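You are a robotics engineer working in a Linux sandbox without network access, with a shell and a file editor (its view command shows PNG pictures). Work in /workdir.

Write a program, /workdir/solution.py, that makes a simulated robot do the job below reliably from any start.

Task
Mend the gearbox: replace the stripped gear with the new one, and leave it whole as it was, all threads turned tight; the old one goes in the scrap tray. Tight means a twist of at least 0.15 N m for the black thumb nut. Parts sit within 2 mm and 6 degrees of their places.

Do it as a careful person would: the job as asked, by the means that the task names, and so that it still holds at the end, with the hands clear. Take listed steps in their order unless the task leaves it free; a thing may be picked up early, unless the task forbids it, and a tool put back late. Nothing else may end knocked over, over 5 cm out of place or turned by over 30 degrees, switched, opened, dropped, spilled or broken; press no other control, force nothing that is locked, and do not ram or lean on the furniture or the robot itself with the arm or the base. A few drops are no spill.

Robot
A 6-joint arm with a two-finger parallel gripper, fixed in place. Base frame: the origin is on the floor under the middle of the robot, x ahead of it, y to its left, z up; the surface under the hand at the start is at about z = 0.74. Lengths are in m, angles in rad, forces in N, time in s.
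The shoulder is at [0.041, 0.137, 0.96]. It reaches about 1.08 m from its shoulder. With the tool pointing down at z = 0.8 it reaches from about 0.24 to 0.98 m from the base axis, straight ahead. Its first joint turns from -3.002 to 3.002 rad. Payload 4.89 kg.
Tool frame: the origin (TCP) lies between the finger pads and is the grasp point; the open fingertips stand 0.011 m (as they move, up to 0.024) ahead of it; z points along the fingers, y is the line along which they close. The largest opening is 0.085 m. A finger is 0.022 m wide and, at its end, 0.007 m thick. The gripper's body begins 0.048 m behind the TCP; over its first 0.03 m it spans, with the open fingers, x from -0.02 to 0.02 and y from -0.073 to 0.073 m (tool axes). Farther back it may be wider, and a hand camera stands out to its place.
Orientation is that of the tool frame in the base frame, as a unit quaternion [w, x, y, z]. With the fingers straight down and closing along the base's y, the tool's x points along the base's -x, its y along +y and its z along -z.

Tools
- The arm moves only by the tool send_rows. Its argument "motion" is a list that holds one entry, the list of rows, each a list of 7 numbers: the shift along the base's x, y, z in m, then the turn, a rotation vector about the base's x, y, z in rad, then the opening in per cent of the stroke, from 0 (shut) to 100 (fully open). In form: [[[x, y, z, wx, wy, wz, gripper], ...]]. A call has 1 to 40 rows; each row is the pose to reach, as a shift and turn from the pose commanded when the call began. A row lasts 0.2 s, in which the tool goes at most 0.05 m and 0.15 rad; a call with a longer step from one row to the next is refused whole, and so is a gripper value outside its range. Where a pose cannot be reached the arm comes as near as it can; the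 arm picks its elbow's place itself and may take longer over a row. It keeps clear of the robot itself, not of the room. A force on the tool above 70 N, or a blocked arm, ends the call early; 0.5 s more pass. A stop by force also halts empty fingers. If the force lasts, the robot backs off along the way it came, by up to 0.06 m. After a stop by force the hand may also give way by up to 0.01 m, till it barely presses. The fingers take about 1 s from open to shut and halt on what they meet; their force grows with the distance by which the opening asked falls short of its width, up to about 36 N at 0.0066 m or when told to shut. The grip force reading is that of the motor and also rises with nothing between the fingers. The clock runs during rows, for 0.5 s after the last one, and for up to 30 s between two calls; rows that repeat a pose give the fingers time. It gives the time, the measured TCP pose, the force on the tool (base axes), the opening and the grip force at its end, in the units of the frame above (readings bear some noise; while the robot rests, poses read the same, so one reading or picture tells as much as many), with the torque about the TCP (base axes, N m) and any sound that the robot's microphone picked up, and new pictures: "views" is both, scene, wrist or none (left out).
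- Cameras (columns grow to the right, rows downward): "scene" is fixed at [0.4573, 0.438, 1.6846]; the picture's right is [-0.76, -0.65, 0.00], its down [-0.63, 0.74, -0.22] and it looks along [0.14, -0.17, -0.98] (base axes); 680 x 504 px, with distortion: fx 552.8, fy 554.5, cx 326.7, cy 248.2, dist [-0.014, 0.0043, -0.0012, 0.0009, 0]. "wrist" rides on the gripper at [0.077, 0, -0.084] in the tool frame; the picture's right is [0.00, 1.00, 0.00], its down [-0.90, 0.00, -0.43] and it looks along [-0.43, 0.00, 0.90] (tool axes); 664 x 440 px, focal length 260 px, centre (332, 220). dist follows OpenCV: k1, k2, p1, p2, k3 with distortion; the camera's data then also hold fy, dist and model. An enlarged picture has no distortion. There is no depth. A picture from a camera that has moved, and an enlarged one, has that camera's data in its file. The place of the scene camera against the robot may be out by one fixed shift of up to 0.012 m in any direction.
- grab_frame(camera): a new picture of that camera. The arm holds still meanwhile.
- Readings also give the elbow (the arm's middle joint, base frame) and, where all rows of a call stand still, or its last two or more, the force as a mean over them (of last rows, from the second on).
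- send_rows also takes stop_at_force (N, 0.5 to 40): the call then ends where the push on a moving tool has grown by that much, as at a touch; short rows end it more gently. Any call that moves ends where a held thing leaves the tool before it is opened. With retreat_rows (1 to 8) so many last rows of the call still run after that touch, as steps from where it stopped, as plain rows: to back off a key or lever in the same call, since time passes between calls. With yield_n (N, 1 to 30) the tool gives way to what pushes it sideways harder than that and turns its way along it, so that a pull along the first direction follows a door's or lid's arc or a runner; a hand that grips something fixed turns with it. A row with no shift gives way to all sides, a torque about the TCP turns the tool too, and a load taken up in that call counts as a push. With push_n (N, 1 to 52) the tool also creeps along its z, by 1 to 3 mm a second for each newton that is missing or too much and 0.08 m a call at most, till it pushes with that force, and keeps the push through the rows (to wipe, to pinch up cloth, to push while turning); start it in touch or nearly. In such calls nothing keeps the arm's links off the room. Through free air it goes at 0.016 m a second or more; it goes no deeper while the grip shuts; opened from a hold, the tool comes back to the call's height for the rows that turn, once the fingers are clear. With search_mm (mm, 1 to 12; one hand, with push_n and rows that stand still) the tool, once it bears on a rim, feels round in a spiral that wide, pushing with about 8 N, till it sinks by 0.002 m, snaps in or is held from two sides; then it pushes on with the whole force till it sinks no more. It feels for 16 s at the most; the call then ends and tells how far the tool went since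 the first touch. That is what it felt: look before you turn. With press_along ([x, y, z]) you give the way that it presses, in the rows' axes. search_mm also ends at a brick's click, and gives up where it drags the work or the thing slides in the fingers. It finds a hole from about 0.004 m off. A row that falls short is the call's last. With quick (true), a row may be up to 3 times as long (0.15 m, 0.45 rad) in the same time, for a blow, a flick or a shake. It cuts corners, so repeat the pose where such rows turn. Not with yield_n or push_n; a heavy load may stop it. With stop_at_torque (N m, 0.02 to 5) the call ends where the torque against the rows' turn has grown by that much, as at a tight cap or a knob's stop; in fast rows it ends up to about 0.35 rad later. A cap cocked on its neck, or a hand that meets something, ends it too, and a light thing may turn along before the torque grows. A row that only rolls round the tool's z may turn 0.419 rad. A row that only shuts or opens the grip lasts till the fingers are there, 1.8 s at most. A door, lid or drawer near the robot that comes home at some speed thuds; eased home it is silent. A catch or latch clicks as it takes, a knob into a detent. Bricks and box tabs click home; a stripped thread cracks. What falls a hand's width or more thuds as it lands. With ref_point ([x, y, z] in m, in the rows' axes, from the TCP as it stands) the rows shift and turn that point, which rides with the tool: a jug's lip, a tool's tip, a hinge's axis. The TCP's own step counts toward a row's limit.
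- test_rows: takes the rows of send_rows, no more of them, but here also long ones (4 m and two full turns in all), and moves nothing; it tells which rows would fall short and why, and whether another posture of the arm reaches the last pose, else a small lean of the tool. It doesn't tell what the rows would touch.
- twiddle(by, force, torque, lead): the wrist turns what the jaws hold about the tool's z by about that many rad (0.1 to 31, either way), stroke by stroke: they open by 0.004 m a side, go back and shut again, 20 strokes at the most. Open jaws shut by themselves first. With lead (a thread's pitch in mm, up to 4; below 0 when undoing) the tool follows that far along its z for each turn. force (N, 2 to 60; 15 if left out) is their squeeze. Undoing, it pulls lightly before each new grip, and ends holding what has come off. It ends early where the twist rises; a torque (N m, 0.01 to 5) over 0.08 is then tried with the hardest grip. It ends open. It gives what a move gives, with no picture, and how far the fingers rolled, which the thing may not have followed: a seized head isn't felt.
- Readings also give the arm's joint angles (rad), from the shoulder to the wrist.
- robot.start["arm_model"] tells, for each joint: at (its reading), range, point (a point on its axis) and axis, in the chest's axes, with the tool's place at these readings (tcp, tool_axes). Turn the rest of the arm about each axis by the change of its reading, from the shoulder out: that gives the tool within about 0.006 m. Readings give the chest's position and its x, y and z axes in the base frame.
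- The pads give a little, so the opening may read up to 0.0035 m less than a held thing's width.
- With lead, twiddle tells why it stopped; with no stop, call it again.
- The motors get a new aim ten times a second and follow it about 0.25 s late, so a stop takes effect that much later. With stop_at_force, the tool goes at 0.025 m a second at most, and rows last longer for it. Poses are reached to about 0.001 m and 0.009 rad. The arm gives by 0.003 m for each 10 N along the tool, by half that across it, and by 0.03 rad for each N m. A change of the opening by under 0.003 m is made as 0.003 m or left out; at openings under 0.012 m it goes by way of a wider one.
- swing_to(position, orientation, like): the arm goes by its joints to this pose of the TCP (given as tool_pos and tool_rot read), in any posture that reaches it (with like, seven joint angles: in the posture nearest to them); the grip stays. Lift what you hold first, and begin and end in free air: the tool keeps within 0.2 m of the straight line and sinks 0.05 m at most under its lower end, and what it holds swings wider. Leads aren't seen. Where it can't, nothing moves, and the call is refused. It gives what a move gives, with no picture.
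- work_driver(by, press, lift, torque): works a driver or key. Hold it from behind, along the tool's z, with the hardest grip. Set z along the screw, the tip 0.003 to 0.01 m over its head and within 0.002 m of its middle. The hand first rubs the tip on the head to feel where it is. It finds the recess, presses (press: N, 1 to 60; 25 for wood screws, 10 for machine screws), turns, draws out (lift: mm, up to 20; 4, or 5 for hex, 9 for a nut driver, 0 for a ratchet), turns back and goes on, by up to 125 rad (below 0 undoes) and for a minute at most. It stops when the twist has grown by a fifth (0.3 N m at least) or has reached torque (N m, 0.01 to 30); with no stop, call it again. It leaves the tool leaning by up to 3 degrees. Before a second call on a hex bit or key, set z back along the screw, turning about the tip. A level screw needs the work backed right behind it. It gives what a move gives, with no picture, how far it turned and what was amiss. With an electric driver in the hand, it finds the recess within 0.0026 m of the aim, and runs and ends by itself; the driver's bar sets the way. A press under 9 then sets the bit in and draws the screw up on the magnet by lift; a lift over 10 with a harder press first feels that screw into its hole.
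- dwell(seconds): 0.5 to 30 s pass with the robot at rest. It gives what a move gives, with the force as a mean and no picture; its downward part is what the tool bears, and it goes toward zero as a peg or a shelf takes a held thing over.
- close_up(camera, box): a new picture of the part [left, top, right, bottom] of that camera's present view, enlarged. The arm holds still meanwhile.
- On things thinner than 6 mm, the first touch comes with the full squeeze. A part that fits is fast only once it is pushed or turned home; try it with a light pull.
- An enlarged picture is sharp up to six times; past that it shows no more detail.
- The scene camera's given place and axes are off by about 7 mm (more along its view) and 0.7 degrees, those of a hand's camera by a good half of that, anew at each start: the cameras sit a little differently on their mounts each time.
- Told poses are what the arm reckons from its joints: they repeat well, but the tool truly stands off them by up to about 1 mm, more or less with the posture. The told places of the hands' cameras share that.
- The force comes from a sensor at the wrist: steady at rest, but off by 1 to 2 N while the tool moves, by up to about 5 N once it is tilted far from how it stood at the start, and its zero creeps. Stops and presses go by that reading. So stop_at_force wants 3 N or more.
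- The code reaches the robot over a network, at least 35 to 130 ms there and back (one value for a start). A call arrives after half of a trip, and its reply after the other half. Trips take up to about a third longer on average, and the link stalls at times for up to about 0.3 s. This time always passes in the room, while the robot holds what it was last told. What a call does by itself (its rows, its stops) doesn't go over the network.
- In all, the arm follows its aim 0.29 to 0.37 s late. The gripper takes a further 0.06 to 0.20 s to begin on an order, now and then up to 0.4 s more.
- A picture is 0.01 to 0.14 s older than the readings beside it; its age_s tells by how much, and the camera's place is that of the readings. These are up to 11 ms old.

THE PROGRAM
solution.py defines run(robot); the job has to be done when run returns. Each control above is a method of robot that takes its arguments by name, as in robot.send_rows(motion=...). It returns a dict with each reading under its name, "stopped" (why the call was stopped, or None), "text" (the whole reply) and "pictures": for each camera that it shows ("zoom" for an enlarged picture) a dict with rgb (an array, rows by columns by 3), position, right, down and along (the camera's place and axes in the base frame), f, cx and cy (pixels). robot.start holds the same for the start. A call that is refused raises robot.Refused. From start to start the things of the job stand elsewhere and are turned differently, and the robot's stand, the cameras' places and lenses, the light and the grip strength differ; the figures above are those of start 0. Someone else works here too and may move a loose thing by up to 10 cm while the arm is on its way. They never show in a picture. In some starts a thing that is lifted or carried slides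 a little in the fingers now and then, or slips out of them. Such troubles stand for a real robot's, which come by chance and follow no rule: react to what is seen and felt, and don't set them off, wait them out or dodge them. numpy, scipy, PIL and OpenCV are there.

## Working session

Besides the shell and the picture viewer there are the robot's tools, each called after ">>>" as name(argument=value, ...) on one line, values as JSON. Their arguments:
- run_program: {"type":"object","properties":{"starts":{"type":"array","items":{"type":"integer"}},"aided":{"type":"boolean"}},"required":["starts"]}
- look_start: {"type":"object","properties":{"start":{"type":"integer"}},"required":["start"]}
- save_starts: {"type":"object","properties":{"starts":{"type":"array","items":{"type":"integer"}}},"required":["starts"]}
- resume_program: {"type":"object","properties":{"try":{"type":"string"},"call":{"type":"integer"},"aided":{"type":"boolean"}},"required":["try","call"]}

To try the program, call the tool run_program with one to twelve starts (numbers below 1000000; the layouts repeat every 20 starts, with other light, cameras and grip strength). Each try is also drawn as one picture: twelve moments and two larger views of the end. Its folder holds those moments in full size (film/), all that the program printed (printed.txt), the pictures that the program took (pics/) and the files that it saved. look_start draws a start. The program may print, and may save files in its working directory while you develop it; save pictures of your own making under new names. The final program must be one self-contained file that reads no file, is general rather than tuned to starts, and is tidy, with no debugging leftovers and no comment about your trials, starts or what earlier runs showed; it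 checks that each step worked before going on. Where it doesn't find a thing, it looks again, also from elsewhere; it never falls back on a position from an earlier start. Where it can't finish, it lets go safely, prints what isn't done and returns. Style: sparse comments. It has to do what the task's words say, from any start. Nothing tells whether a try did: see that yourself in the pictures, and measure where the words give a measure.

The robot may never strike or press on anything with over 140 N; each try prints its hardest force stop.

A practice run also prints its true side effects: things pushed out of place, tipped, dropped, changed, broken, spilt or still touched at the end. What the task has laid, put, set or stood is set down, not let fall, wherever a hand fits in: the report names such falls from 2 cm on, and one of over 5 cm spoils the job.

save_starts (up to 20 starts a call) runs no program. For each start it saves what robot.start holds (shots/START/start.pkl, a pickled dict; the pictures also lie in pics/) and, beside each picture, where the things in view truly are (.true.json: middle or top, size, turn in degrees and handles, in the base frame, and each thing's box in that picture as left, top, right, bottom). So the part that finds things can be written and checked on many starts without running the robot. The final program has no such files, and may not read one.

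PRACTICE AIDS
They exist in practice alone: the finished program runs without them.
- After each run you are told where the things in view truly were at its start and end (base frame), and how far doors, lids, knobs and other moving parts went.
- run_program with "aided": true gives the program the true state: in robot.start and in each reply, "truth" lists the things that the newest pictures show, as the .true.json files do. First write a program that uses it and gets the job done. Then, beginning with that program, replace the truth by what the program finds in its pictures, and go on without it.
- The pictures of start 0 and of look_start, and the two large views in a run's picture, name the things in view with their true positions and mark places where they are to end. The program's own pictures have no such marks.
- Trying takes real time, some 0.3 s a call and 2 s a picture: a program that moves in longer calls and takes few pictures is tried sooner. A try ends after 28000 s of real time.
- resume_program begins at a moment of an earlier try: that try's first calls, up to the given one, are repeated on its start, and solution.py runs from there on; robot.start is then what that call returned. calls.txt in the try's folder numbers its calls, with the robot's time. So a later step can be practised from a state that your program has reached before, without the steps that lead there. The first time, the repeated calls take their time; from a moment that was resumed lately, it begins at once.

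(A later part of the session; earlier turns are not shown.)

```bash
cd /workdir && sed -n 1,560p solution.py
```

```text
"""Replaces the stripped gear of the gearbox and puts the gearbox together again."""
from contextlib import suppress
from copy import copy
from dataclasses import dataclass, field, replace
from functools import partial
from itertools import chain, islice, product

import cv2
import numpy as np
from scipy import ndimage
from scipy.optimize import least_squares
from scipy.spatial.transform import Rotation

UP = np.array([0.0, 0.0, 1.0])
TOOL_DOWN = np.diag([-1.0, 1.0, -1.0])
STROKE = 0.085
WRIST_RANGE = 2.8
ARM_SPAN, WRIST_OFFSET, HAND_LENGTH, SHOULDER_OFFSET = 0.807, 0.11, 0.242, 0.134
BOARD_LEVEL = 0.749


class Failed(Exception):
    """A step did not work out."""


class Slipped(Failed):
    """The held part has left the fingers."""


class Askew(Failed):
    """The held part has shifted too far to be measured."""


def turn(vector):
    return Rotation.from_rotvec(vector).as_matrix()


def spin(angle):
    return turn(UP * angle)


def wrap(angle, period=2 * np.pi):
    return (angle + period / 2) % period - period / 2


def heading(vector):
    return np.arctan2(vector[1], vector[0])


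def level(point, z):
    return np.array([point[0], point[1], z])


def gap(a, b):
    return float(np.hypot(a[0] - b[0], a[1] - b[1]))


def tip_reach(width):
    """How far the fingertips stand ahead of the TCP at this opening."""
    return float(np.interp(width, [0, 0.024, 0.04, 0.055, 0.07, 0.085],
                           [0.024, 0.0238, 0.0223, 0.02, 0.0161, 0.0108]))


@dataclass
class Pose:
    pos: np.ndarray
    rot: np.ndarray

    @classmethod
    def flat(cls, pos, yaw=0.0):
        return cls(np.array(pos, float), spin(yaw))

    @classmethod
    def down(cls, pos, yaw):
        """The tool pointing down, its x axis (the camera's side) heading along yaw."""
        return cls(np.array(pos, float), spin(yaw + np.pi) @ TOOL_DOWN)

    @property
    def yaw(self):
        return heading(self.rot[:, 0])

    @property
    def tilt(self):
        return float(np.arccos(np.clip(self.rot[2, 2], -1, 1)))

    def __call__(self, points):
        return np.asarray(points, float) @ self.rot.T + self.pos

    def __mul__(self, other):
        return Pose(self(other.pos), self.rot @ other.rot)

    def inverse(self):
        return Pose(-self.pos @ self.rot, self.rot.T)

    def at(self, z):
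        return Pose(level(self.pos, z), self.rot)

    def raised(self, height):
        return Pose(self.pos + UP * height, self.rot)

    def turned(self, yaw):
        return Pose(self.pos, self.rot @ spin(yaw))

    def pitched(self, angle):
        """Turned about its own y; for the tool, a positive angle lifts the camera."""
        return Pose(self.pos, self.rot @ turn([0, angle, 0]))

    def nudged(self, step):
        """Shifted by step[:3] and turned about its origin by step[3:], in the parent's axes."""
        return Pose(self.pos + step[:3], turn(step[3:]) @ self.rot)


class Arm:
    """Moves the tool to absolute poses and keeps track of the pose last commanded."""

    def __init__(self, robot):
        self.robot = robot
        self.reply = robot.start
        self.shoulder = np.add(robot.start['chest position'], robot.start['arm_model']['point'][0])
        self.aim = self.pose
        self.adrift = False
        self.opening = min(self.width, STROKE)
        self.load = 0.0

    @property
    def pose(self):
        w, x, y, z = self.reply['tool_rot']
        return Pose(np.array(self.reply['tool_pos']), Rotation.from_quat([x, y, z, w]).as_matrix())

    @property
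    def width(self):
        return self.reply['grip_width']

    @property
    def wrist(self):
        return self.reply['joint angles'][-1]

    @property
    def twist(self):
        return self.reply['wrist_torque'][2]

    def wrist_for(self, pose):
        """The wrist angle that the arm would take at this pose."""
        swing = wrap(heading(pose.pos) - heading(self.aim.pos))
        return wrap(self.wrist + swing - (pose.yaw - self.aim.yaw))

    def wound(self, point, wrist):
        """The tool pointing down at this point with the wrist at this angle."""
        return Pose.down(point, self.wrist_for(Pose.down(point, 0)) - wrist)

    def eased(self, pose):
        """This pose, turned as far as the wrist's range demands."""
        return self.wound(pose.pos, np.clip(self.wrist_for(pose), -WRIST_RANGE, WRIST_RANGE))

    def overstretched(self, pose):
        wrist = pose([0, 0, -HAND_LENGTH])
        return np.hypot(gap(wrist, self.shoulder) - WRIST_OFFSET, wrist[2] - self.shoulder[2]) > ARM_SPAN

    def strained(self, pose):
        """Whether this pose is too far, or winds the wrist too far, down to the table or in to the forearm."""
        wrist = pose([0, 0, -HAND_LENGTH]) - self.shoulder
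        plane = spin(heading(wrist) - np.arcsin(min(SHOULDER_OFFSET / np.hypot(*wrist[:2]), 1)))
        outwards, left, up = pose.rot[:, 2] @ plane
        return (self.overstretched(pose) or abs(self.wrist_for(pose)) > WRIST_RANGE
                or outwards > -0.5 * up or left + 0.5 * outwards < -0.88)

    def leaned(self, pose, pivot):
        """This pose, leaned outwards about the pivot as far as the arm's length demands."""
        axis = spin(heading(pose.pos - self.shoulder)) @ [0, -1, 0]
        for angle in np.arange(0, 0.6, 0.02):
            lean = turn(axis * angle)
            leaned = Pose(pivot + lean @ (pose.pos - pivot), lean @ pose.rot)
            if not self.overstretched(leaned):
                break
        return leaned

    def send(self, rows, **options):
        """Runs rows of (shift, turn, opening) and tells whether they were stopped early."""
        motion = [[float(v) for v in (*shift, *rotation, min(100, 100 * width / STROKE))]
                  for shift, rotation, width in rows]
        self.reply = self.robot.send_rows(motion=[motion], **options)
        shift, rotation, self.opening = rows[-1]
        stopped = bool(self.reply['stopped'])
        share = (self.pose.pos - self.aim.pos) @ shift / max(shift @ shift, 1e-9) if stopped else 1
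        self.aim = self.aim.nudged(share * np.r_[shift, rotation])
        if 'push_n' in options or stopped and 'stop_at_force' not in options or 'out of reach' in self.reply['text']:
            self.aim, self.adrift = self.pose, True
        if self.width < self.load - 0.003:
            self.fingers(0)
            if self.width < 0.004:
                raise Slipped('slipped out of the fingers')
            self.load = self.width
        return stopped

    def go(self, pose, width=None, step=0.04, wrist=None, rest=0, **options):
        """A straight move that turns whichever way round the wrist allows; tells whether it was stopped."""
        width = self.opening if width is None else width
        shift = pose.pos - self.aim.pos
        swing = wrap(heading(pose.pos) - heading(self.aim.pos))
        roll = self.wrist + swing - (self.wrist_for(pose) if wrist is None else wrist)
        rotation = Rotation.from_matrix(pose.rot @ self.aim.rot.T).as_rotvec()
        if abs(roll - rotation[2]) > np.pi:
            rotation *= 1 - 2 * np.pi / np.linalg.norm(rotation)
        angle = np.linalg.norm(rotation)
        swift = not self.load and not options
        count = int(max(1, np.ceil(np.linalg.norm(shift) / step), np.ceil(angle / (0.4 if swift else 0.145))))
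        if count + rest > 40:
            middle = self.aim.nudged(np.r_[shift, rotation] / 2)
            return self.go(middle, width, step, **options) or self.go(pose, width, step, wrist, rest, **options)
        if angle > 0.146 * count:
            options = {'quick': True}
        shares = [min(1, (k + 1) / count) for k in range(count + rest)]
        stopped = self.send([(shift * s, rotation * s, width) for s in shares], **options)
        if not stopped and np.linalg.norm(self.reply['contact_force']) < 5:
            slack = Rotation.from_matrix(self.pose.rot @ self.aim.rot.T).as_rotvec()
            self.aim = self.aim.nudged((1 if self.adrift else 0.3) * np.r_[self.pose.pos - self.aim.pos, slack])
            self.adrift = False
        return stopped

    def reach(self, pose, width=None, **options):
        """A move through free air, which has to arrive."""
        pose = self.leaned(pose, level(pose.pos, BOARD_LEVEL))
        for _ in range(3):
            self.go(pose, width, **options)
            if np.linalg.norm(self.pose.pos - pose.pos) < 0.004:
                return
        raise Failed('the arm is held up')

    def stay(self, rows=1, **options):
        return self.send([(np.zeros(3), np.zeros(3), self.opening)] * rows, **options)

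    def fingers(self, width):
        self.opening, self.load = width, 0.0
        self.stay()


# ---------------------------------------------------------------- pictures and edges

def greenness(rgb):
    return (2 * rgb[..., 1] - rgb[..., 0] - rgb[..., 2]) / (rgb.sum(-1) + 12)


# Edge channels, scaled so that a clear edge is a step of about 1. Single ones fall outwards.
CHANNELS = {
    'colour': lambda rgb: rgb / 80,
    'bright': lambda rgb: rgb.mean(-1, keepdims=True) / 50,
    'dark': lambda rgb: -rgb.mean(-1, keepdims=True) / 45,
    'off mat': lambda rgb: -greenness(rgb)[..., None] / 0.22,
}


def colours(rgb):
    hue, richness, value = cv2.split(cv2.cvtColor(np.nan_to_num(rgb), cv2.COLOR_RGB2HSV))

    def tinted(middle, spread, least):
        return (np.abs(wrap(hue - middle, 360)) < spread) & (richness > least)

    mat = tinted(148, 27, 0.2)
    off_mat = np.isfinite(rgb).all(-1) & ~mat
    value = value / (np.median(value[mat]) if mat.any() else 110)
    return {
        'mat': mat,
        'off mat': off_mat,
        'red': tinted(0, 13, 0.3),
        'orange': tinted(22, 12, 0.55),
        'tan': tinted(38, 16, 0.2) & (richness < 0.55),
        'blue': tinted(220, 22, 0.3),
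        'white': (richness < 0.22) & (value > 1.25),
        'grey': (richness < 0.22) & (value > 0.7),
        'black': off_mat & (richness < 0.4) & (value < 0.85),
    }


class Picture:
    def __init__(self, data):
        self.rgb = cv2.GaussianBlur(data['rgb'].astype(np.float32), (0, 0), 0.6)
        axes = np.c_[data['right'], data['down'], data['along']]
        self.told = Pose(np.array(data['position']), Rotation.from_matrix(axes).as_matrix())
        self.camera = self.told
        self.f = data['f']
        self.centre = np.array([data['cx'], data['cy']]) - 0.5

    def rays(self, points):
        local = (points - self.camera.pos) @ self.camera.rot
        return local / np.maximum(local[..., 2:], 1e-3)

    def project(self, points):
        return np.clip(self.rays(points)[..., :2] * self.f + self.centre, -2e4, 2e4).astype(np.float32)

    def sample(self, points):
        """The colours at these points in space; NaN where they can't be seen."""
        pixels = self.project(points).reshape(-1, points.shape[-2], 2)
        return cv2.remap(self.rgb, pixels, None, cv2.INTER_LINEAR, borderValue=(np.nan,) * 3).reshape(points.shape)

    def repainted(self, rgb, blur):
        picture = copy(self)
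        picture.rgb = cv2.GaussianBlur(rgb.astype(np.float32), (0, 0), blur)
        return picture

    def blank(self):
        return np.zeros(self.rgb.shape[:2], np.uint8)

    def hide(self, corners):
        hull = cv2.convexHull(np.round(self.project(corners)).astype(np.int32))
        self.rgb[cv2.fillConvexPoly(self.blank(), hull, 1) > 0] = np.nan


@dataclass
class Outline:
    """Points on level edges of a thing, with their outward normals, in the thing's own frame."""
    points: np.ndarray
    normals: np.ndarray
    channel: str

    @classmethod
    def around(cls, corners, levels, channel, spacing=1.0):
        """The corners run counterclockwise."""
        points, normals = [], []
        for a, b in zip(corners, np.roll(corners, -1, 0)):
            count = max(1, round(gap(a, b) / spacing))
            points += [level(a + (b - a) * (k + 0.5) / count, z) for k in range(count) for z in levels]
            normals += [np.array([b[1] - a[1], a[0] - b[0], 0]) / gap(a, b)] * (count * len(levels))
        return cls(np.array(points), np.array(normals), channel)

    def only(self, keep):
        return Outline(self.points[keep], self.normals[keep], self.channel)


@dataclass
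class Shape:
    """A prism whose rim shows against the background, and further edges on top of it."""
    corners: np.ndarray
    bottom: float
    top: float
    rim: Outline
    marks: list = field(default_factory=list)
    faces: tuple = ()       # the coarse outlines that show from above and from below

    @property
    def middle(self):
        return UP * (self.bottom + self.top) / 2

    def slices(self, count=9):
        return [np.c_[self.corners, np.full(len(self.corners), z)]
                for z in np.linspace(self.bottom, self.top, count)]

    def outlines(self, pose, picture):
        covered = picture.blank()
        for corners in self.slices():
            cv2.fillPoly(covered, [np.round(picture.project(pose(corners)) * 16).astype(np.int32)], 1, shift=4)
        pixel = np.linalg.norm(pose.pos - picture.camera.pos) / picture.f
        beyond = picture.project(pose(self.rim.points + 2.2 * pixel * self.rim.normals))
        bare = cv2.remap(covered, beyond[None], None, cv2.INTER_NEAREST)[0] == 0
        facing = ((pose.inverse()(picture.camera.pos) - self.rim.points) * self.rim.normals).sum(1) > 0
        return [self.rim.only(bare & (facing == (self.rim.points[:, 2] < self.top))), *self.marks]


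def rectangle(length, width, at=0.0):
    return np.array([[1, 1], [-1, 1], [-1, -1], [1, -1]]) * [length / 2, width / 2] + [at, 0]


def ring(radius, count=32, at=0.0):
    angles = np.arange(count) * 2 * np.pi / count
    return np.c_[at + radius * np.cos(angles), radius * np.sin(angles)]


def cogs(count, profile, phase=0.0):
    """A toothed wheel; profile lists (radius, half thickness) from root to tip."""
    tooth = [(r, -t) for r, t in profile] + list(profile[::-1])
    tooth = np.array([[np.sqrt(r * r - t * t), t, 0] for r, t in tooth])
    return np.vstack([tooth @ spin(2 * np.pi * (k + phase) / count).T for k in range(count)])[:, :2]


def block(x, y, z):
    return np.array([[a, b, c] for a in x for b in y for c in z])


def span(reach, step):
    count = round(reach / step)
    return np.arange(-count, count + 1) * step


def strength(change):
    return change[..., 0] if change.shape[-1] == 1 else np.linalg.norm(change, axis=-1)


def best_pose(picture, outlines, poses, shifts, blur):
    """Of these poses, each with every shift, the one whose outlines lie on the clearest edges."""
    scores = np.zeros((len(poses), len(shifts)))
    for row, pose in zip(scores, poses):
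        for outline in (o for o in outlines if len(o.points)):
            inner, outer = (CHANNELS[outline.channel](picture.sample(
                pose(outline.points + side * blur * outline.normals) + shifts[:, None])) for side in (-1, 1))
            row += np.nan_to_num(np.clip(strength(inner - outer), -0.6, 0.6)).sum(1)
    pose, shift = np.unravel_index(np.argmax(scores), scores.shape)
    return Pose(poses[pose].pos + shifts[shift], poses[pose].rot)


@dataclass
class Edges:
    """The edges found in a picture near a thing's outlines."""
    picture: Picture
    points: np.ndarray
    normals: np.ndarray
    rays: np.ndarray
    sought: int

    @classmethod
    def find(cls, picture, outlines, pose, reach):
        pixel = np.linalg.norm(pose.pos - picture.camera.pos) / picture.f
        step = pixel / 2
        offsets = span(reach + 4 * pixel, step)
        found, sought = [np.zeros((3, 0, 3))], 0
        for outline in (o for o in outlines if len(o.points)):
            lines = pose(outline.points[:, None] + offsets[:, None] * outline.normals[:, None])
            values = CHANNELS[outline.channel](picture.sample(lines))
            slope = strength(-ndimage.gaussian_filter1d(values, 2, 1, order=1, truncate=3))[:, 6:-6] * 8
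            seen = np.isfinite(slope).all(1)
            sought += seen.sum()
            slope = np.nan_to_num(slope)
            peak = np.argmax(slope * (1 - 0.3 * (offsets[6:-6] / offsets[-7]) ** 2), 1)
            rows, inside = np.arange(len(peak)), np.clip(peak, 1, slope.shape[1] - 2)
            a, b, c = (slope[rows, inside + k] for k in (-1, 0, 1))
            offset = offsets[inside + 6] + step * np.clip((a - c) / np.minimum(2 * (a - 2 * b + c), -1e-6), -1, 1)
            good = seen & (peak == inside) & (b > 0.2)
            points, normals = outline.points[good], outline.normals[good]
            found.append((points, normals, picture.rays(pose(points + offset[good, None] * normals))))
        return cls(picture, *(np.vstack(part) for part in zip(*found)), sought)

    def misfit(self, pose, camera=None):
        """How far each edge lies outside the outline, in mm."""
        eye = pose.inverse() * (camera or self.picture.camera)
        rays = self.rays @ eye.rot.T
        hits = eye.pos + rays * ((self.points[:, 2] - eye.pos[2]) / rays[:, 2])[:, None]
        return 1e3 * ((hits - self.points) * self.normals).sum(1)

    def support(self, pose):
        """The share of the visible outline that lies on an edge."""
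        pixel = 1e3 * np.linalg.norm(pose.pos - self.picture.camera.pos) / self.picture.f
        return float((np.abs(self.misfit(pose)) < 0.25 + 0.4 * pixel).sum() / max(self.sought, 30))


def softened(misfit, scale):
    return misfit / (1 + (misfit / scale) ** 2) ** 0.4


def fit(picture, shape, pose, slack, reaches, axes=np.eye(3)):
    """Refines a pose on the edges. slack: how far it may move along and turn about the axes."""
    start, step = pose, np.zeros(6)

    def moved(step):
        return start.nudged(((step * slack).reshape(2, 3) @ axes.T).ravel())

    for reach in reaches:
        edges = Edges.find(picture, shape.outlines(pose, picture), pose, reach)
        step = least_squares(lambda s: np.r_[softened(edges.misfit(moved(s)), 300 * reach), 0.4 * s], step).x
        pose = moved(step)
    return pose, edges


class Map:
    """A picture laid flat on a level plane and sorted by colour."""
    STEP = 0.002

    def __init__(self, picture, centre, reach):
        line = span(reach, self.STEP)
        self.centre, self.reach = np.array(centre), line[-1]
        self.points = self.centre + np.stack(np.meshgrid(line, line, [0]), -1)[:, :, 0]
        self.rgb = picture.sample(self.points)
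        self.masks = colours(self.rgb)

    def board(self):
        """The area that the mat covers."""
        solid = cv2.morphologyEx(self.masks['mat'].astype(np.uint8), cv2.MORPH_OPEN, np.ones((5, 5), np.uint8))
        labels, count = ndimage.label(solid)
        sizes = np.bincount(labels.ravel())[1:]
        if not count:
            return solid > 0
        pixels = cv2.findNonZero(np.isin(labels, 1 + np.flatnonzero(sizes > 0.2 * sizes.max())).astype(np.uint8))
        return cv2.fillConvexPoly(np.zeros_like(solid), cv2.convexHull(pixels), 1) > 0

    def distances(self, point):
        return np.linalg.norm(self.points[..., :2] - point[:2], axis=-1)

    def within(self, pose, size):
        """The area of a rectangle of this size."""
        return (np.abs(pose.inverse()(self.points)[..., :2]) < np.divide(size, 2)).all(-1)

    def bare(self, area):
        """The part of this area that has its usual colour."""
        seen = area & np.isfinite(self.rgb).all(-1)
        shade = np.log(np.nan_to_num(self.rgb) + 15)
        return seen & (np.abs(shade - np.median(shade[seen], 0)).max(-1) < 0.3) if seen.any() else seen

    def pixels(self, points):
        return (np.asarray(points)[..., :2] - self.centre[:2] + self.reach) / self.STEP

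    def read(self, image, points):
        columns, rows = self.pixels(points).T
        return ndimage.map_coordinates(np.asarray(image, float), [rows, columns], order=1, mode='nearest').T

    def matches(self, colour, patches, yaws=(0.0,), least=0.5, beyond=0.0):
        """Poses on the board, or so far beyond it, at which just these patches have the colour; best first."""
        half = int(max(np.linalg.norm(p, axis=1).max() for p in patches) / self.STEP) + 8
        mask, scores = self.masks[colour].astype(np.float32), []
        for yaw in yaws:
            inside = np.zeros((2 * half + 1,) * 2, np.uint8)
            for patch in patches:
                pixels = patch @ spin(yaw)[:2, :2].T / self.STEP + half
                cv2.fillPoly(inside, [np.round(pixels * 16).astype(np.int32)], 1, shift=4)
            away = ndimage.distance_transform_edt(inside == 0)
            band = (away > 1.5) & (away < 6)
            scores.append(cv2.filter2D(mask, -1, inside / inside.sum() - band / band.sum(),
                                       borderType=cv2.BORDER_CONSTANT))
        near = ndimage.distance_transform_edt(~self.board()) * self.STEP <= beyond
        score, turns = np.max(scores, 0) * near, np.argmax(scores, 0)
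        found = []
        while len(found) < 3 and score.max() > least:
            peak = np.unravel_index(np.argmax(score), score.shape)
            found.append(Pose.flat(self.points[peak], yaws[turns[peak]]))
            score[self.distances(self.points[peak]) < half * self.STEP] = 0
        return found


# ---------------------------------------------------------------- the gearbox
# Its frame has its origin on the board under its middle, x along the bar towards the red gear.

STUDS = (0.09, -0.09)
SHAFTS = (-0.0265, 0.01, 0.0465)
GEAR_SEATS = (0.042, 0.049, 0.056)
BAR_SEAT, NUT_SEAT, SHAFT_TIP, STUD_TIP = 0.073, 0.078, 0.077, 0.089
REST_PLACES, REST_TOP = (-0.065, 0.065), 0.0085
TRAY_SIZE, TRAY_FLOOR, TRAY_RIM = np.array([0.1, 0.09]), 0.004, 0.02
BOARD_SIZE, BOARD_THICKNESS = np.array([0.72, 0.34]), 0.009
DISC_PITCH, PINION_PITCH = 2 * np.pi / 26, 2 * np.pi / 10
THREAD_PITCH, THREAD_LENGTH = 0.001, 0.006

PLATE = rectangle(0.21, 0.084)
BAR = rectangle(0.204, 0.024)
TRAY = rectangle(*TRAY_SIZE)
RESTS = [rectangle(0.007, 0.044, at) for at in REST_PLACES]
DISC = cogs(26, [(0.0231, 0.00135), (0.0249, 0.0013), (0.0264, 0.0009), (0.02762, 0.00038)], phase=0.5)
COARSE_DISC = cogs(26, [(0.0231, 0.00135), (0.02762, 0.0006)], phase=0.5)
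PINION = cogs(10, [(0.0075, 0.0014), (0.0093, 0.0015), (0.0107, 0.001), (0.0118, 0.0003)])
KNURL = ring(0.01235, 48)


def hole(radius, z, at=0.0):
    return Outline.around(ring(radius, 16, at), [z], 'dark')


def border(corners, z, spacing=1.0):
    return Outline.around(corners, [z], 'colour', spacing)


def bar_holes(z):
    return [hole(0.0029, z, at) for at in SHAFTS]


def gear_shape(crown, *drum):
```

```bash
cd /workdir && sed -n 560,1060p solution.py
```

```text
def gear_shape(crown, *drum):
    marks = [Outline.around(crown, [0.016], 'bright'), hole(0.00285, 0.016)]
    faces = [border(COARSE_DISC, 0.0055), marks[1], *drum], [border(COARSE_DISC, 0), hole(0.00285, 0)]
    return Shape(DISC, 0, 0.0055, Outline.around(DISC, [0, 0.0055], 'colour'), marks, faces)


def nut_shape():
    marks = [hole(0.0033, 0.014)]
    faces = ([border(KNURL[::2], 0.0135), *marks],
             [border(KNURL[::2], 0.0053), border(ring(0.0075, 16), 0), hole(0.0033, 0)])
    return Shape(KNURL, 0.0053, 0.0135, Outline.around(KNURL, [0.0053, 0.0135], 'colour'), marks, faces)


def bar_shape():
    def holes(z):
        rims = [border(ring(0.003, 8, at), z) for at in SHAFTS + STUDS]
        return Outline(np.vstack([r.points for r in rims]), np.vstack([r.normals for r in rims]), 'colour')

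    marks = bar_holes(0.005) + [hole(0.0033, 0.005, at) for at in STUDS]
    faces = tuple([border(BAR, z, 0.008), holes(z)] for z in (0.005, 0))
    return Shape(BAR, 0, 0.005, Outline.around(BAR, [0, 0.005], 'colour', 0.003), marks, faces)


def bar_side_shape():
    corners = rectangle(0.204, 0.005)
    rim = border(corners, 0, 0.004)
    return Shape(corners, 0, 0, rim, faces=([rim], []))


def frame_shape():
    """The base plate, less the middle of its ends, where the top bar may pass for its edge."""
    rim = Outline.around(PLATE, [0.0112], 'off mat', 0.002)
    return Shape(PLATE, 0, 0.0112, rim.only(np.abs(rim.points[:, 1]) > 0.023))


def gearbox_shape():
    sides = Outline.around(rectangle(0.13, 0.024), [NUT_SEAT], 'bright', 0.004)
    return replace(FRAME, marks=[sides.only(sides.normals[:, 0] == 0), *bar_holes(NUT_SEAT)])


FRAME = frame_shape()
GEARBOX = gearbox_shape()
COMPOUND_GEAR = gear_shape(PINION)
DRUM_GEAR = gear_shape(ring(0.0128), border(ring(0.0128, 16), 0.016))
NUT = nut_shape()
TOP_BAR = bar_shape()
BAR_SIDE = bar_side_shape()
TOOTH_GAPS = (np.arange(26) + 0.5) * DISC_PITCH


@dataclass(eq=False)
class Part:
    name: str
    colour: str
    shape: Shape
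    patch: np.ndarray       # what shows of it from above
    place: Pose             # in the gearbox
    tip: float              # the height at which it meets its shaft or stud
    period: float           # the turn after which its rim looks the same
    grips: np.ndarray       # the tool's headings that suit it
    lift: float             # of the TCP over its foot
    width: float
    opening: float
    mounted: bool = True
    fallen: bool = False    # it may lie any way
    pose: Pose = None       # where it last was
    grip: Pose = None       # how it sits in the tool
    phase: float = 0.0      # its turn in the gearbox

    @property
    def radius(self):
        return np.linalg.norm(self.shape.corners, axis=1).max()

    @property
    def long(self):
        return self.radius > self.girth

    @property
    def on_edge(self):
        return self.long and abs(self.pose.rot[2, 1]) > 0.95

    @property
    def girth(self):
        return np.ptp(self.shape.corners[:, 1])

    @property
    def hull(self):
        rim = rectangle(0.206, 0.026) if self.shape is TOP_BAR else ring(self.radius + 0.002, 12)
        return np.array([level(p, z) for p in rim for z in (0, self.shape.top + 0.002)])

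    def lowest(self, pose):
        """The height of its lowest point at this pose."""
        ends = np.vstack([np.c_[ring(0.0075), np.full(32, z)] for z in (0, 0.014 if self.shape is NUT else 0.016)])
        return pose(np.vstack(self.shape.slices(2) + [ends] * (self.shape is not TOP_BAR)))[:, 2].min()


def gear(name, colour, stage, **state):
    common = name, colour
    seat = ring(0.024), Pose.flat([SHAFTS[stage], 0, GEAR_SEATS[stage]]), SHAFT_TIP, DISC_PITCH
    if stage == 2:
        return Part(*common, DRUM_GEAR, *seat, TOOTH_GAPS, 0.021, 0.055, 0.069, **state)
    return Part(*common, COMPOUND_GEAR, *seat, np.arange(10) * PINION_PITCH, 0.0315, 0.0225, 0.032, **state)


def nut(name, stud):
    return Part(name, 'black', NUT, ring(0.011), Pose.flat([stud, 0, NUT_SEAT]), STUD_TIP, 0,
                np.arange(24) * np.pi / 12, 0.0265, 0.0244, 0.036)


def top_bar():
    return Part('top bar', 'grey', TOP_BAR, BAR, Pose.flat([0, 0, BAR_SEAT]), STUD_TIP, np.pi,
                np.array([0, np.pi]), 0.019, 0.024, 0.038)


# ---------------------------------------------------------------- the hand camera

class Eye:
    def __init__(self, robot, arm):
        self.robot, self.arm = robot, arm
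        self.whole = Picture(robot.start['pictures']['wrist'])
        self.mount = arm.pose.inverse() * self.whole.told
        self.correction = Pose.flat([0, 0, 0])

    def look(self, points=None):
        """A picture enlarged on these points, with the hand blanked out."""
        size = np.array(self.whole.rgb.shape[1::-1])
        low, high = np.zeros(2), size
        if points is not None:
            self.whole.camera = self.arm.pose * self.mount * self.correction
            pixels = np.clip(self.whole.project(points), 0, size)
            low, high = pixels.min(0), pixels.max(0)
        half = size / 2 * np.clip(((high - low) / size).max(), 1 / 6, 1)
        middle = np.clip((low + high) / 2, half, size - half)
        box = [int(round(v)) for v in (*(middle - half), *(middle + half))]
        picture = Picture(self.robot.close_up(camera='wrist', box=box)['pictures']['zoom'])
        # The tool's position is told more truly than the camera's.
        picture.told.pos = self.arm.pose.pos - picture.told.rot @ self.mount.inverse().pos
        picture.camera = picture.told * self.correction
        self.hide_hand(picture)
        return picture

    def hide_hand(self, picture):
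        tool, half, tip = self.arm.pose, self.arm.width / 2, tip_reach(self.arm.width)
        finger = np.vstack([block((-0.012, 0.012), (half - 0.0005, half + 0.009), (tip + 0.0005, tip - 0.04)),
                            block((-0.015, 0.015), (half + 0.016,), (tip - 0.008,)),
                            block((-0.02, 0.02), (half + 0.008, 0.078), (-0.04, -0.065))])
        for corners in (finger, finger * [1, -1, 1], block((-0.02, 0.035), (-0.05, 0.05), (-0.052, -0.07))):
            picture.hide(tool(corners))

    def calibrate(self, views, frame):
        """Finds the camera's true place on the hand from the gearbox's edges in several views."""
        def unpack(step):
            return Pose(step[:3], turn(step[3:6])), frame * Pose.flat([step[6], step[7], 0], step[8])

        def misfit(step):
            correction, pose = unpack(step)
            gaps = np.concatenate([e.misfit(pose, e.picture.told * correction) for e in views])
            return np.r_[softened(gaps, 0.3), 30 * step[:6]]

        step = np.zeros(9)
        for reach in (0.002, 0.001, 0.0007):
            step = least_squares(misfit, step, x_scale=0.001).x
            self.correction, pose = unpack(step)
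            for view in views:
                view.picture.camera = view.picture.told * self.correction
            views = [Edges.find(e.picture, GEARBOX.outlines(pose, e.picture), pose, reach) for e in views]
        return pose, views


LYING = [0.005, 0.005, 0, 0, 0, 0.1]
HELD = [0.005, 0.0005, 0.003, 0.003, 0.04, 0.1]


def recognise(picture, part, guess, shifts, slack, leans=((0, 0, 0),), facing=None):
    """The pose of a part near a guess, and how well the picture bears it out.

    Shifts, leans and slack go by the heading given as facing, or else by that of the guess."""
    shape, toothed = part.shape, part.period == DISC_PITCH
    axes = spin(guess.yaw if facing is None else facing)
    turns = span(0.12, 0.035) if toothed else span(0.04, 0.02) if part.period else (0.0,)
    poses = [Pose(guess.pos, turn(axes @ lean) @ guess.rot @ spin(yaw)) for lean in leans for yaw in turns]
    outlines = shape.outlines(guess, picture)
    pose = best_pose(picture, outlines[:1] if toothed else outlines, poses, shifts @ axes.T, 0.0007)
    slack = np.array(slack) * [1, 1, 1, 1, 1, part.period > 0]
    pose, _ = fit(picture, shape, pose, slack, (0.0012, 0.0008), axes)
    if shape is COMPOUND_GEAR or shape is TOP_BAR:
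        turns = span(np.pi / 2 - 0.1, DISC_PITCH) if toothed else (0, np.pi)
        poses = [Pose(pose.pos, pose.rot @ spin(yaw)) for yaw in turns]
        pose = best_pose(picture, shape.marks, poses, np.zeros((1, 3)), 0.0004)
    pose, edges = fit(picture, shape, pose, slack, (0.0008, 0.0005), axes)
    return pose, edges.support(pose)


class Search:
    """Finds a part that may lie any way, from several pictures."""
    SWARM = 500

    def __init__(self, pictures, part):
        self.pictures, self.part, self.shape = pictures, part, part.shape
        self.shades = [p.repainted(np.log(p.rgb + 15), 0.8) for p in pictures]
        votes = (np.select([m[part.colour], m['mat'], m['off mat']], [1, -1, -0.3])
                 for m in (colours(p.rgb) for p in pictures))
        self.votes = [p.repainted(np.dstack([v] * 3), 3) for p, v in zip(pictures, votes)]
        rim = border(part.patch, 0, 0.025).points[::1 if part.long else 3]
        self.inside = np.vstack([0.95 * rim, 0.55 * rim]) + part.shape.middle

    def likeness(self, middles, rots, blur):
        def placed(points):
            return (points - self.shape.middle) @ rots.transpose(0, 2, 1) + middles[:, None]

        inside = placed(self.inside)
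        total = sum(np.nan_to_num(votes.sample(inside)[..., 0]).mean(1) for votes in self.votes)
        for side, outlines in zip((1, -1), self.shape.faces):
            for outline, weight in zip(outlines, (1, 0.5, 0.5)):
                inner, outer = (placed(outline.points + way * blur * outline.normals) for way in (-1, 1))
                for picture in self.shades:
                    shown = side * ((picture.camera.pos - middles) * rots[:, :, 2]).sum(1) > 0
                    if shown.any():
                        change = picture.sample(outer[shown]) - picture.sample(inner[shown])
                        step = 1.7 * change.mean(-1) if outline.channel == 'dark' else strength(change)
                        total[shown] += weight * np.nan_to_num(np.clip(2 * step, -0.3, 1) - 0.3).mean(1)
        return total / len(self.pictures)

    def first_swarm(self, guess, floor, random):
        count = self.SWARM
        middles = level(guess.pos, floor) + random.uniform([-0.02, -0.02, 0], [0.02, 0.02, 0.02], (count, 3))
        middles[::3, 2] += random.uniform(0, 0.08, len(middles[::3]))
        angles = random.uniform(0, 2 * np.pi, (count, 3))
        halves = np.pi * random.integers(0, 2, count)
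        if self.shape is TOP_BAR:
            angles = np.c_[guess.yaw + halves, random.normal(0, 0.4, count), np.zeros(count)]
        else:
            angles[:, 1] = np.where(random.random(count) < 0.6, halves, angles[:, 1])
        return middles, Rotation.from_euler('ZXZ', angles).as_matrix()

    def labelled(self, pose):
        """Whether the bar shows the lettering of its upper side."""
        along = np.linspace(-0.072, -0.054, 40)
        strips = (pose(block(along, across, [0.005])) for across in (span(0.0015, 0.0005), (-0.006, 0.006)))
        letters, beside = ([p.sample(strip).mean() for p in self.pictures] for strip in strips)
        return (np.divide(letters, beside) < 0.93).any()

    def swarm(self, guess, floor, random):
        """The best of many poses that take ever smaller steps, and its likeness."""
        count, culled = self.SWARM, self.SWARM // 8
        middles, rots = self.first_swarm(guess, floor, random)
        lever = np.array([0.015, 0.1, 0.1]) if self.part.long else self.part.radius
        for size in np.geomspace(0.005, 0.0002, 45):
            step = random.normal(0, size, (count, 6)) * (random.random((count, 6)) < 0.5)
            middles, rots = np.r_[middles, middles + step[:, :3]], np.r_[rots, rots @ turn(1.5 * step[:, 3:] / lever)]
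            scores = self.likeness(middles, rots, np.clip(size, 0.0004, 0.0015)) - (middles[:, 2] < floor - 0.012)
            kept = np.arange(count) + count * (scores[count:] > scores[:count])
            kept = kept[np.argsort(-scores[kept])]
            kept[-culled:] = kept[:culled]
            middles, rots = middles[kept], rots[kept]
        return Pose(middles[0] - rots[0] @ self.shape.middle, rots[0]), scores[kept[0]]

    def near(self, guess, floor):
        results = []
        for seed in range(5):
            results.append(self.swarm(guess, floor, np.random.default_rng(seed)))
            pose, likeness = max(results, key=lambda result: result[1])
            if not 0.3 < likeness < 1.7:
                break
        if self.shape is TOP_BAR:
            over, under = sorted([pose, pose * Pose(2 * self.shape.middle, turn([np.pi, 0, 0]))], key=lambda p: p.tilt)
            pose = over if self.labelled(over) else under
            if likeness < 1.05:
                on_edge = EdgeSearch(self.pictures, self.part).near(guess, floor)
                return on_edge if on_edge[1] > 1.15 else (pose, likeness)
        return pose, likeness


class EdgeSearch(Search):
    """Finds the top bar standing on its edge, by its narrow upper side."""

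    def __init__(self, pictures, bar):
        super().__init__(pictures, replace(bar, shape=BAR_SIDE, patch=rectangle(0.2, 0.001)))

    def first_swarm(self, guess, floor, random):
        offsets = random.uniform([-0.02, -0.05, -0.012], [0.02, 0.05, 0.012], (self.SWARM, 3))
        middles = Pose.flat(level(guess.pos, floor), guess.yaw)(offsets)
        return middles, turn(np.outer(random.normal(guess.yaw, 0.1, self.SWARM), UP))

    def near(self, guess, floor):
        side, likeness = super().near(guess, floor + 0.032)
        upright = Pose.flat(side.pos, side.yaw).pitched(-np.arcsin(side.rot[2, 0]))
        return upright * Pose(np.array([0, 0.0025, -0.012]), turn([np.pi / 2, 0, 0])), likeness


# ---------------------------------------------------------------- room for the hand

BODY = np.vstack([block((-0.02, 0.02), span(0.075, 0.015), [-0.045]),
                  block(np.linspace(0.05, 0.095, 4), span(0.045, 0.0225), [-0.08]),
                  *[np.c_[ring(0.045 if z > -0.2 else 0.06, 12), np.full(12, z)] for z in span(0.1, 0.025) - 0.19]])


def finger_points(width):
    """Points on the fingers and their links, on their way from a little wider to this opening."""
    def layer(across, beyond, z):
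        return block(across, np.outer([-1, 1], width / 2 + np.array(beyond)).ravel(), z)

    tip = tip_reach(width)
    return np.vstack([layer(span(0.011, 0.0055), (0.001, 0.008, 0.014), [tip]),
                      layer((-0.014, 0.014), (0.008, 0.022), [tip - 0.015]),
                      layer((-0.018, 0.018), (0.008, 0.02, 0.032), (-0.01, -0.027))])


class Room:
    """How high things stand on and around the board, but for one part."""

    def __init__(self, charts, job, part):
        chart = self.chart = charts[0]
        board, frame, self.floor = job.board, job.frame, job.board.pos[2]
        on_board = chart.within(board, BOARD_SIZE + 0.03)
        table = np.any([c.bare(chart.within(board, (0.82, 0.82)) & ~on_board) for c in charts], 0)
        mat = np.any([on_board & ~chart.within(board, BOARD_SIZE - 0.03), *(c.masks['mat'] for c in charts)], 0)
        hull = cv2.convexHull(np.round(chart.pixels(part.pose(part.hull))).astype(np.int32))
        under = cv2.fillConvexPoly(np.zeros(mat.shape, np.uint8), hull, 1) > 0
        gears = [frame * g.place for g in (job.old, *job.gears) if g.mounted]
        layers = [(on_board, 0.024), (table, -BOARD_THICKNESS), (mat & on_board, 0),
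                  (under, min(part.lowest(part.pose) - self.floor, 0)),
                  (chart.within(job.tray, TRAY_SIZE + 0.006), TRAY_RIM + 0.001),
                  (chart.within(job.tray, TRAY_SIZE - 0.012), TRAY_FLOOR),
                  *[(chart.within(job.rests * Pose.flat([x, 0, 0]), (0.016, 0.054)), REST_TOP) for x in REST_PLACES],
                  (chart.within(frame, (0.212, 0.086)), 0.012),
                  *[(chart.distances(g.pos) < 0.03, g.pos[2] - self.floor + 0.008) for g in gears],
                  (chart.within(frame, (0.196, 0.024)), STUD_TIP + 0.003),
                  (board.inverse()(chart.points)[..., 1] > 0.185, 0.26)]
        self.heights = np.full(mat.shape, 0.04)
        for area, height in layers:
            self.heights[area] = height

    def clash(self, points):
        """0 if these points are all clear, about 1 if one meets something, and more the deeper it goes."""
        depth = max((self.chart.read(self.heights, points) + self.floor - points[:, 2]).max(), 0)
        return min(depth / 0.004, 1) + depth / 0.04


# ---------------------------------------------------------------- the job

TRAVEL = 0.135      # height of the TCP over the board at which it clears the gearbox with a part
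CARRY = 0.13        # likewise of a part's middle, whichever way it hangs
ATTEMPTS = 6
TIGHT = 0.28
HAND = np.vstack([block((-0.025, 0.025), span(0.075, 0.015), (-0.045,)),
                  block(np.linspace(0.04, 0.11, 5), (-0.035, 0, 0.035), (-0.05,))])
OVERVIEWS = [(0, 0, -1), (0.1, 0, -1), (-0.1, 0, -1), (0, 0, 0), (0, 0, 2), (0.2, -0.15, 0), (-0.15, -0.15, 2)]
CALIBRATION_VIEWS = [(-0.08, 0.055, -1), (0, 0.055, -1), (0.08, 0.055, -1), (0.02, 0, 0),
                     (-0.04, 0, 0), (0, -0.055, 1), (0.03, 0, 2)]
PITCH_STEP, EASY_PITCH, STEEPEST_GRASP = np.radians([5, 50, 66])


def unrest(tilt):
    """How bad it is to let a part go at this tilt: either it tips upright, or it had better lie flat."""
    return tilt if tilt < 1.25 else 2 + np.pi - tilt


def repeats(tool, tried):
    return sum(np.abs(tool(BODY) - other(BODY)).max() < 0.04 for other in tried)


class Job:
    def __init__(self, robot):
        self.robot = robot
        self.arm = Arm(robot)
        self.eye = Eye(robot, self.arm)
        self.nuts = [nut('nut at the drum end', STUDS[0]), nut('nut at the motor end', STUDS[1])]
        self.bar = top_bar()
        self.old = gear('stripped gear', 'tan', 0)
        self.gears = [gear('new gear', 'white', 0, mounted=False),
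                      gear('blue gear', 'blue', 1), gear('red gear', 'red', 2)]
        self.parts = [*self.nuts, self.bar, self.old, *self.gears]
        self.board = self.frame = self.rests = self.tray = self.chart = self.room = self.held = None

    def steps(self):
        new, blue, red = self.gears
        return [('find the gearbox', self.find_gearbox),
                *[(f'take off the {p.name}', partial(self.take_off, p)) for p in (*self.nuts, self.bar, red, blue)],
                ('put the stripped gear in the scrap tray', self.scrap),
                *[(f'fit the {p.name}', partial(self.install, p)) for p in (new, blue, red, self.bar)],
                *[(f'screw on and tighten the {p.name}', partial(self.screw_on, p)) for p in self.nuts],
                ('check the work', self.check)]

    # ------------------------------------------------------------ finding things

    def aloft(self, tool):
        """This pose at the height for travel; a part gripped any way is carried by its middle."""
        part = self.held
        depth = tool.pos[2] - (tool * part.grip)(part.shape.middle)[2] if part and part.fallen else 0
        return tool.at(self.board.pos[2] + max(TRAVEL, CARRY + depth))

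    def rise(self):
        above = self.aloft(self.arm.aim)
        if self.arm.aim.pos[2] < above.pos[2] - 0.002:
            self.arm.reach(above, step=0.012)
        if above.tilt < np.pi - 0.15:
            self.arm.reach(self.aloft(Pose.down(above.pos, above.yaw)))

    def look(self, points=None):
        picture = self.eye.look(points)
        if self.held:
            picture.hide((self.arm.pose * self.held.grip)(self.held.hull))
        return picture

    def overviews(self):
        """Pictures of the whole board, each from another place."""
        for x, y, quarters in OVERVIEWS:
            self.rise()
            tool = self.board * Pose.down([x, y, 0.28], quarters * np.pi / 2)
            self.arm.reach(self.arm.eased(tool), None if self.held else STROKE, rest=1)
            yield self.look()

    def lay_out(self, picture, height):
        return Map(picture, self.board([0, 0, height]), 0.42)

    def find_board(self):
        for _ in range(3):
            scene = Picture(self.robot.grab_frame(camera='scene')['pictures']['scene'])
            chart = Map(scene, level(self.arm.pose.pos, BOARD_LEVEL), 0.9)
            points = chart.points[chart.board()]
            if len(points) * Map.STEP ** 2 > 0.15:
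                middle, (length, width), angle = cv2.minAreaRect(points[:, :2].astype(np.float32))
                yaw = np.radians(angle + 90 * (width > length))
                across = heading(middle) - np.pi / 2
                self.board = Pose.flat([*middle, BOARD_LEVEL], across + wrap(yaw - across, np.pi))
                return
            self.arm.reach(Pose(self.arm.aim.pos * [0.8, 0.8, 1], self.arm.aim.rot))
        raise Failed('the board is not in sight')

    def find_frame(self):
        for picture in self.overviews():
            for guess in self.lay_out(picture, FRAME.top).matches('off mat', [PLATE], span(np.pi / 2, 0.05), 0.6):
                guess = guess.raised(-FRAME.top)
                pose = best_pose(picture, FRAME.outlines(guess, picture), [guess.turned(a) for a in span(0.06, 0.02)],
                                 block(span(0.016, 0.002), span(0.016, 0.002), span(0.012, 0.006)), 0.002)
                pose, edges = fit(picture, FRAME, pose, [0.01, 0.01, 0.01, 0, 0, 0.05], (0.004, 0.002))
                if edges.support(pose) < 0.45:
                    continue
                if self.frame:
                    return Pose.flat(level(pose.pos, self.frame.pos[2]),
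                                     self.frame.yaw + wrap(pose.yaw - self.frame.yaw, np.pi))
                chart = Map(picture, pose([0, 0, GEAR_SEATS[2] + DRUM_GEAR.top]), 0.1)
                drum = np.c_[ring(0.02, 24, SHAFTS[2]), np.zeros(24)]
                return max(pose, pose.turned(np.pi), key=lambda p: chart.read(chart.masks['red'], p(drum)).sum())
        raise Failed('the gearbox is not in sight')

    def calibration_views(self, frame):
        views = []
        for x, y, quarters in CALIBRATION_VIEWS:
            tool = frame * Pose.down([x, y, TRAVEL + 0.012], quarters * np.pi / 2)
            self.arm.reach(self.arm.eased(tool), rest=2)
            picture = self.look(frame(block((-0.115, 0.115), (-0.05, 0.05), (FRAME.top,))))
            pose = best_pose(picture, GEARBOX.outlines(frame, picture), [frame.turned(a) for a in span(0.04, 0.02)],
                             block(span(0.024, 0.002), span(0.024, 0.002), span(0.006, 0.006)), 0.0018)
            pose, edges = fit(picture, GEARBOX, pose, [0.01] * 5 + [0.02], (0.003, 0.002, 0.001))
            if edges.support(pose) > 0.5:
                views.append(edges)
        return views

    def find_gearbox(self):
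        """Also finds the camera's true place, and the board's height by a touch on the top bar."""
        self.find_board()
        for _ in range(3):
            frame = self.find_frame()
            views = self.calibration_views(frame)
            if len(views) < len(CALIBRATION_VIEWS) - 1:
                continue
            frame, views = self.eye.calibrate(views, frame)
            if min(view.support(frame) for view in views) < 0.5:
                continue
            above = frame * Pose.down([-0.008, 0, TRAVEL + 0.012], 0)
            self.arm.reach(above, 0.0)
            touched = self.arm.go(above.raised(-0.07), step=0.002, stop_at_force=4)
            surface = self.arm.pose.pos[2] - tip_reach(0) - NUT_SEAT
            self.arm.reach(above, self.nuts[0].opening)
            if touched:
                self.board = self.board.at(surface)
                self.frame, _ = self.eye.calibrate(views, frame.at(surface))
                return
        raise Failed('the gearbox could not be measured')

    def survey(self, yaw=0.0):
        """Measures the loose frame anew, and how a held part sits in the fingers."""
        for _ in range(3):
            self.rise()
            view = self.frame.turned(yaw)
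            self.arm.reach(view * Pose.down([0.012, 0, TRAVEL], 0), rest=2)
            if self.held:
                self.measure_grip()
            picture = self.look(view(block((-0.05, 0.115), (-0.055, 0.055), (FRAME.top,))))
            pose = best_pose(picture, FRAME.outlines(self.frame, picture),
                             [self.frame.turned(a) for a in span(0.06, 0.015)],
                             block(span(0.008, 0.001), span(0.008, 0.001), [0]), 0.001)
            pose, edges = fit(picture, FRAME, pose, LYING, (0.002, 0.001))
            on_end = (np.abs(edges.misfit(pose)) < 0.4) & (edges.normals[:, 0] != 0)
            if edges.support(pose) > 0.6 and on_end.sum() >= 6:
                self.frame = pose
                return
            self.frame = self.find_frame()
        raise Failed('the frame could not be measured')
```

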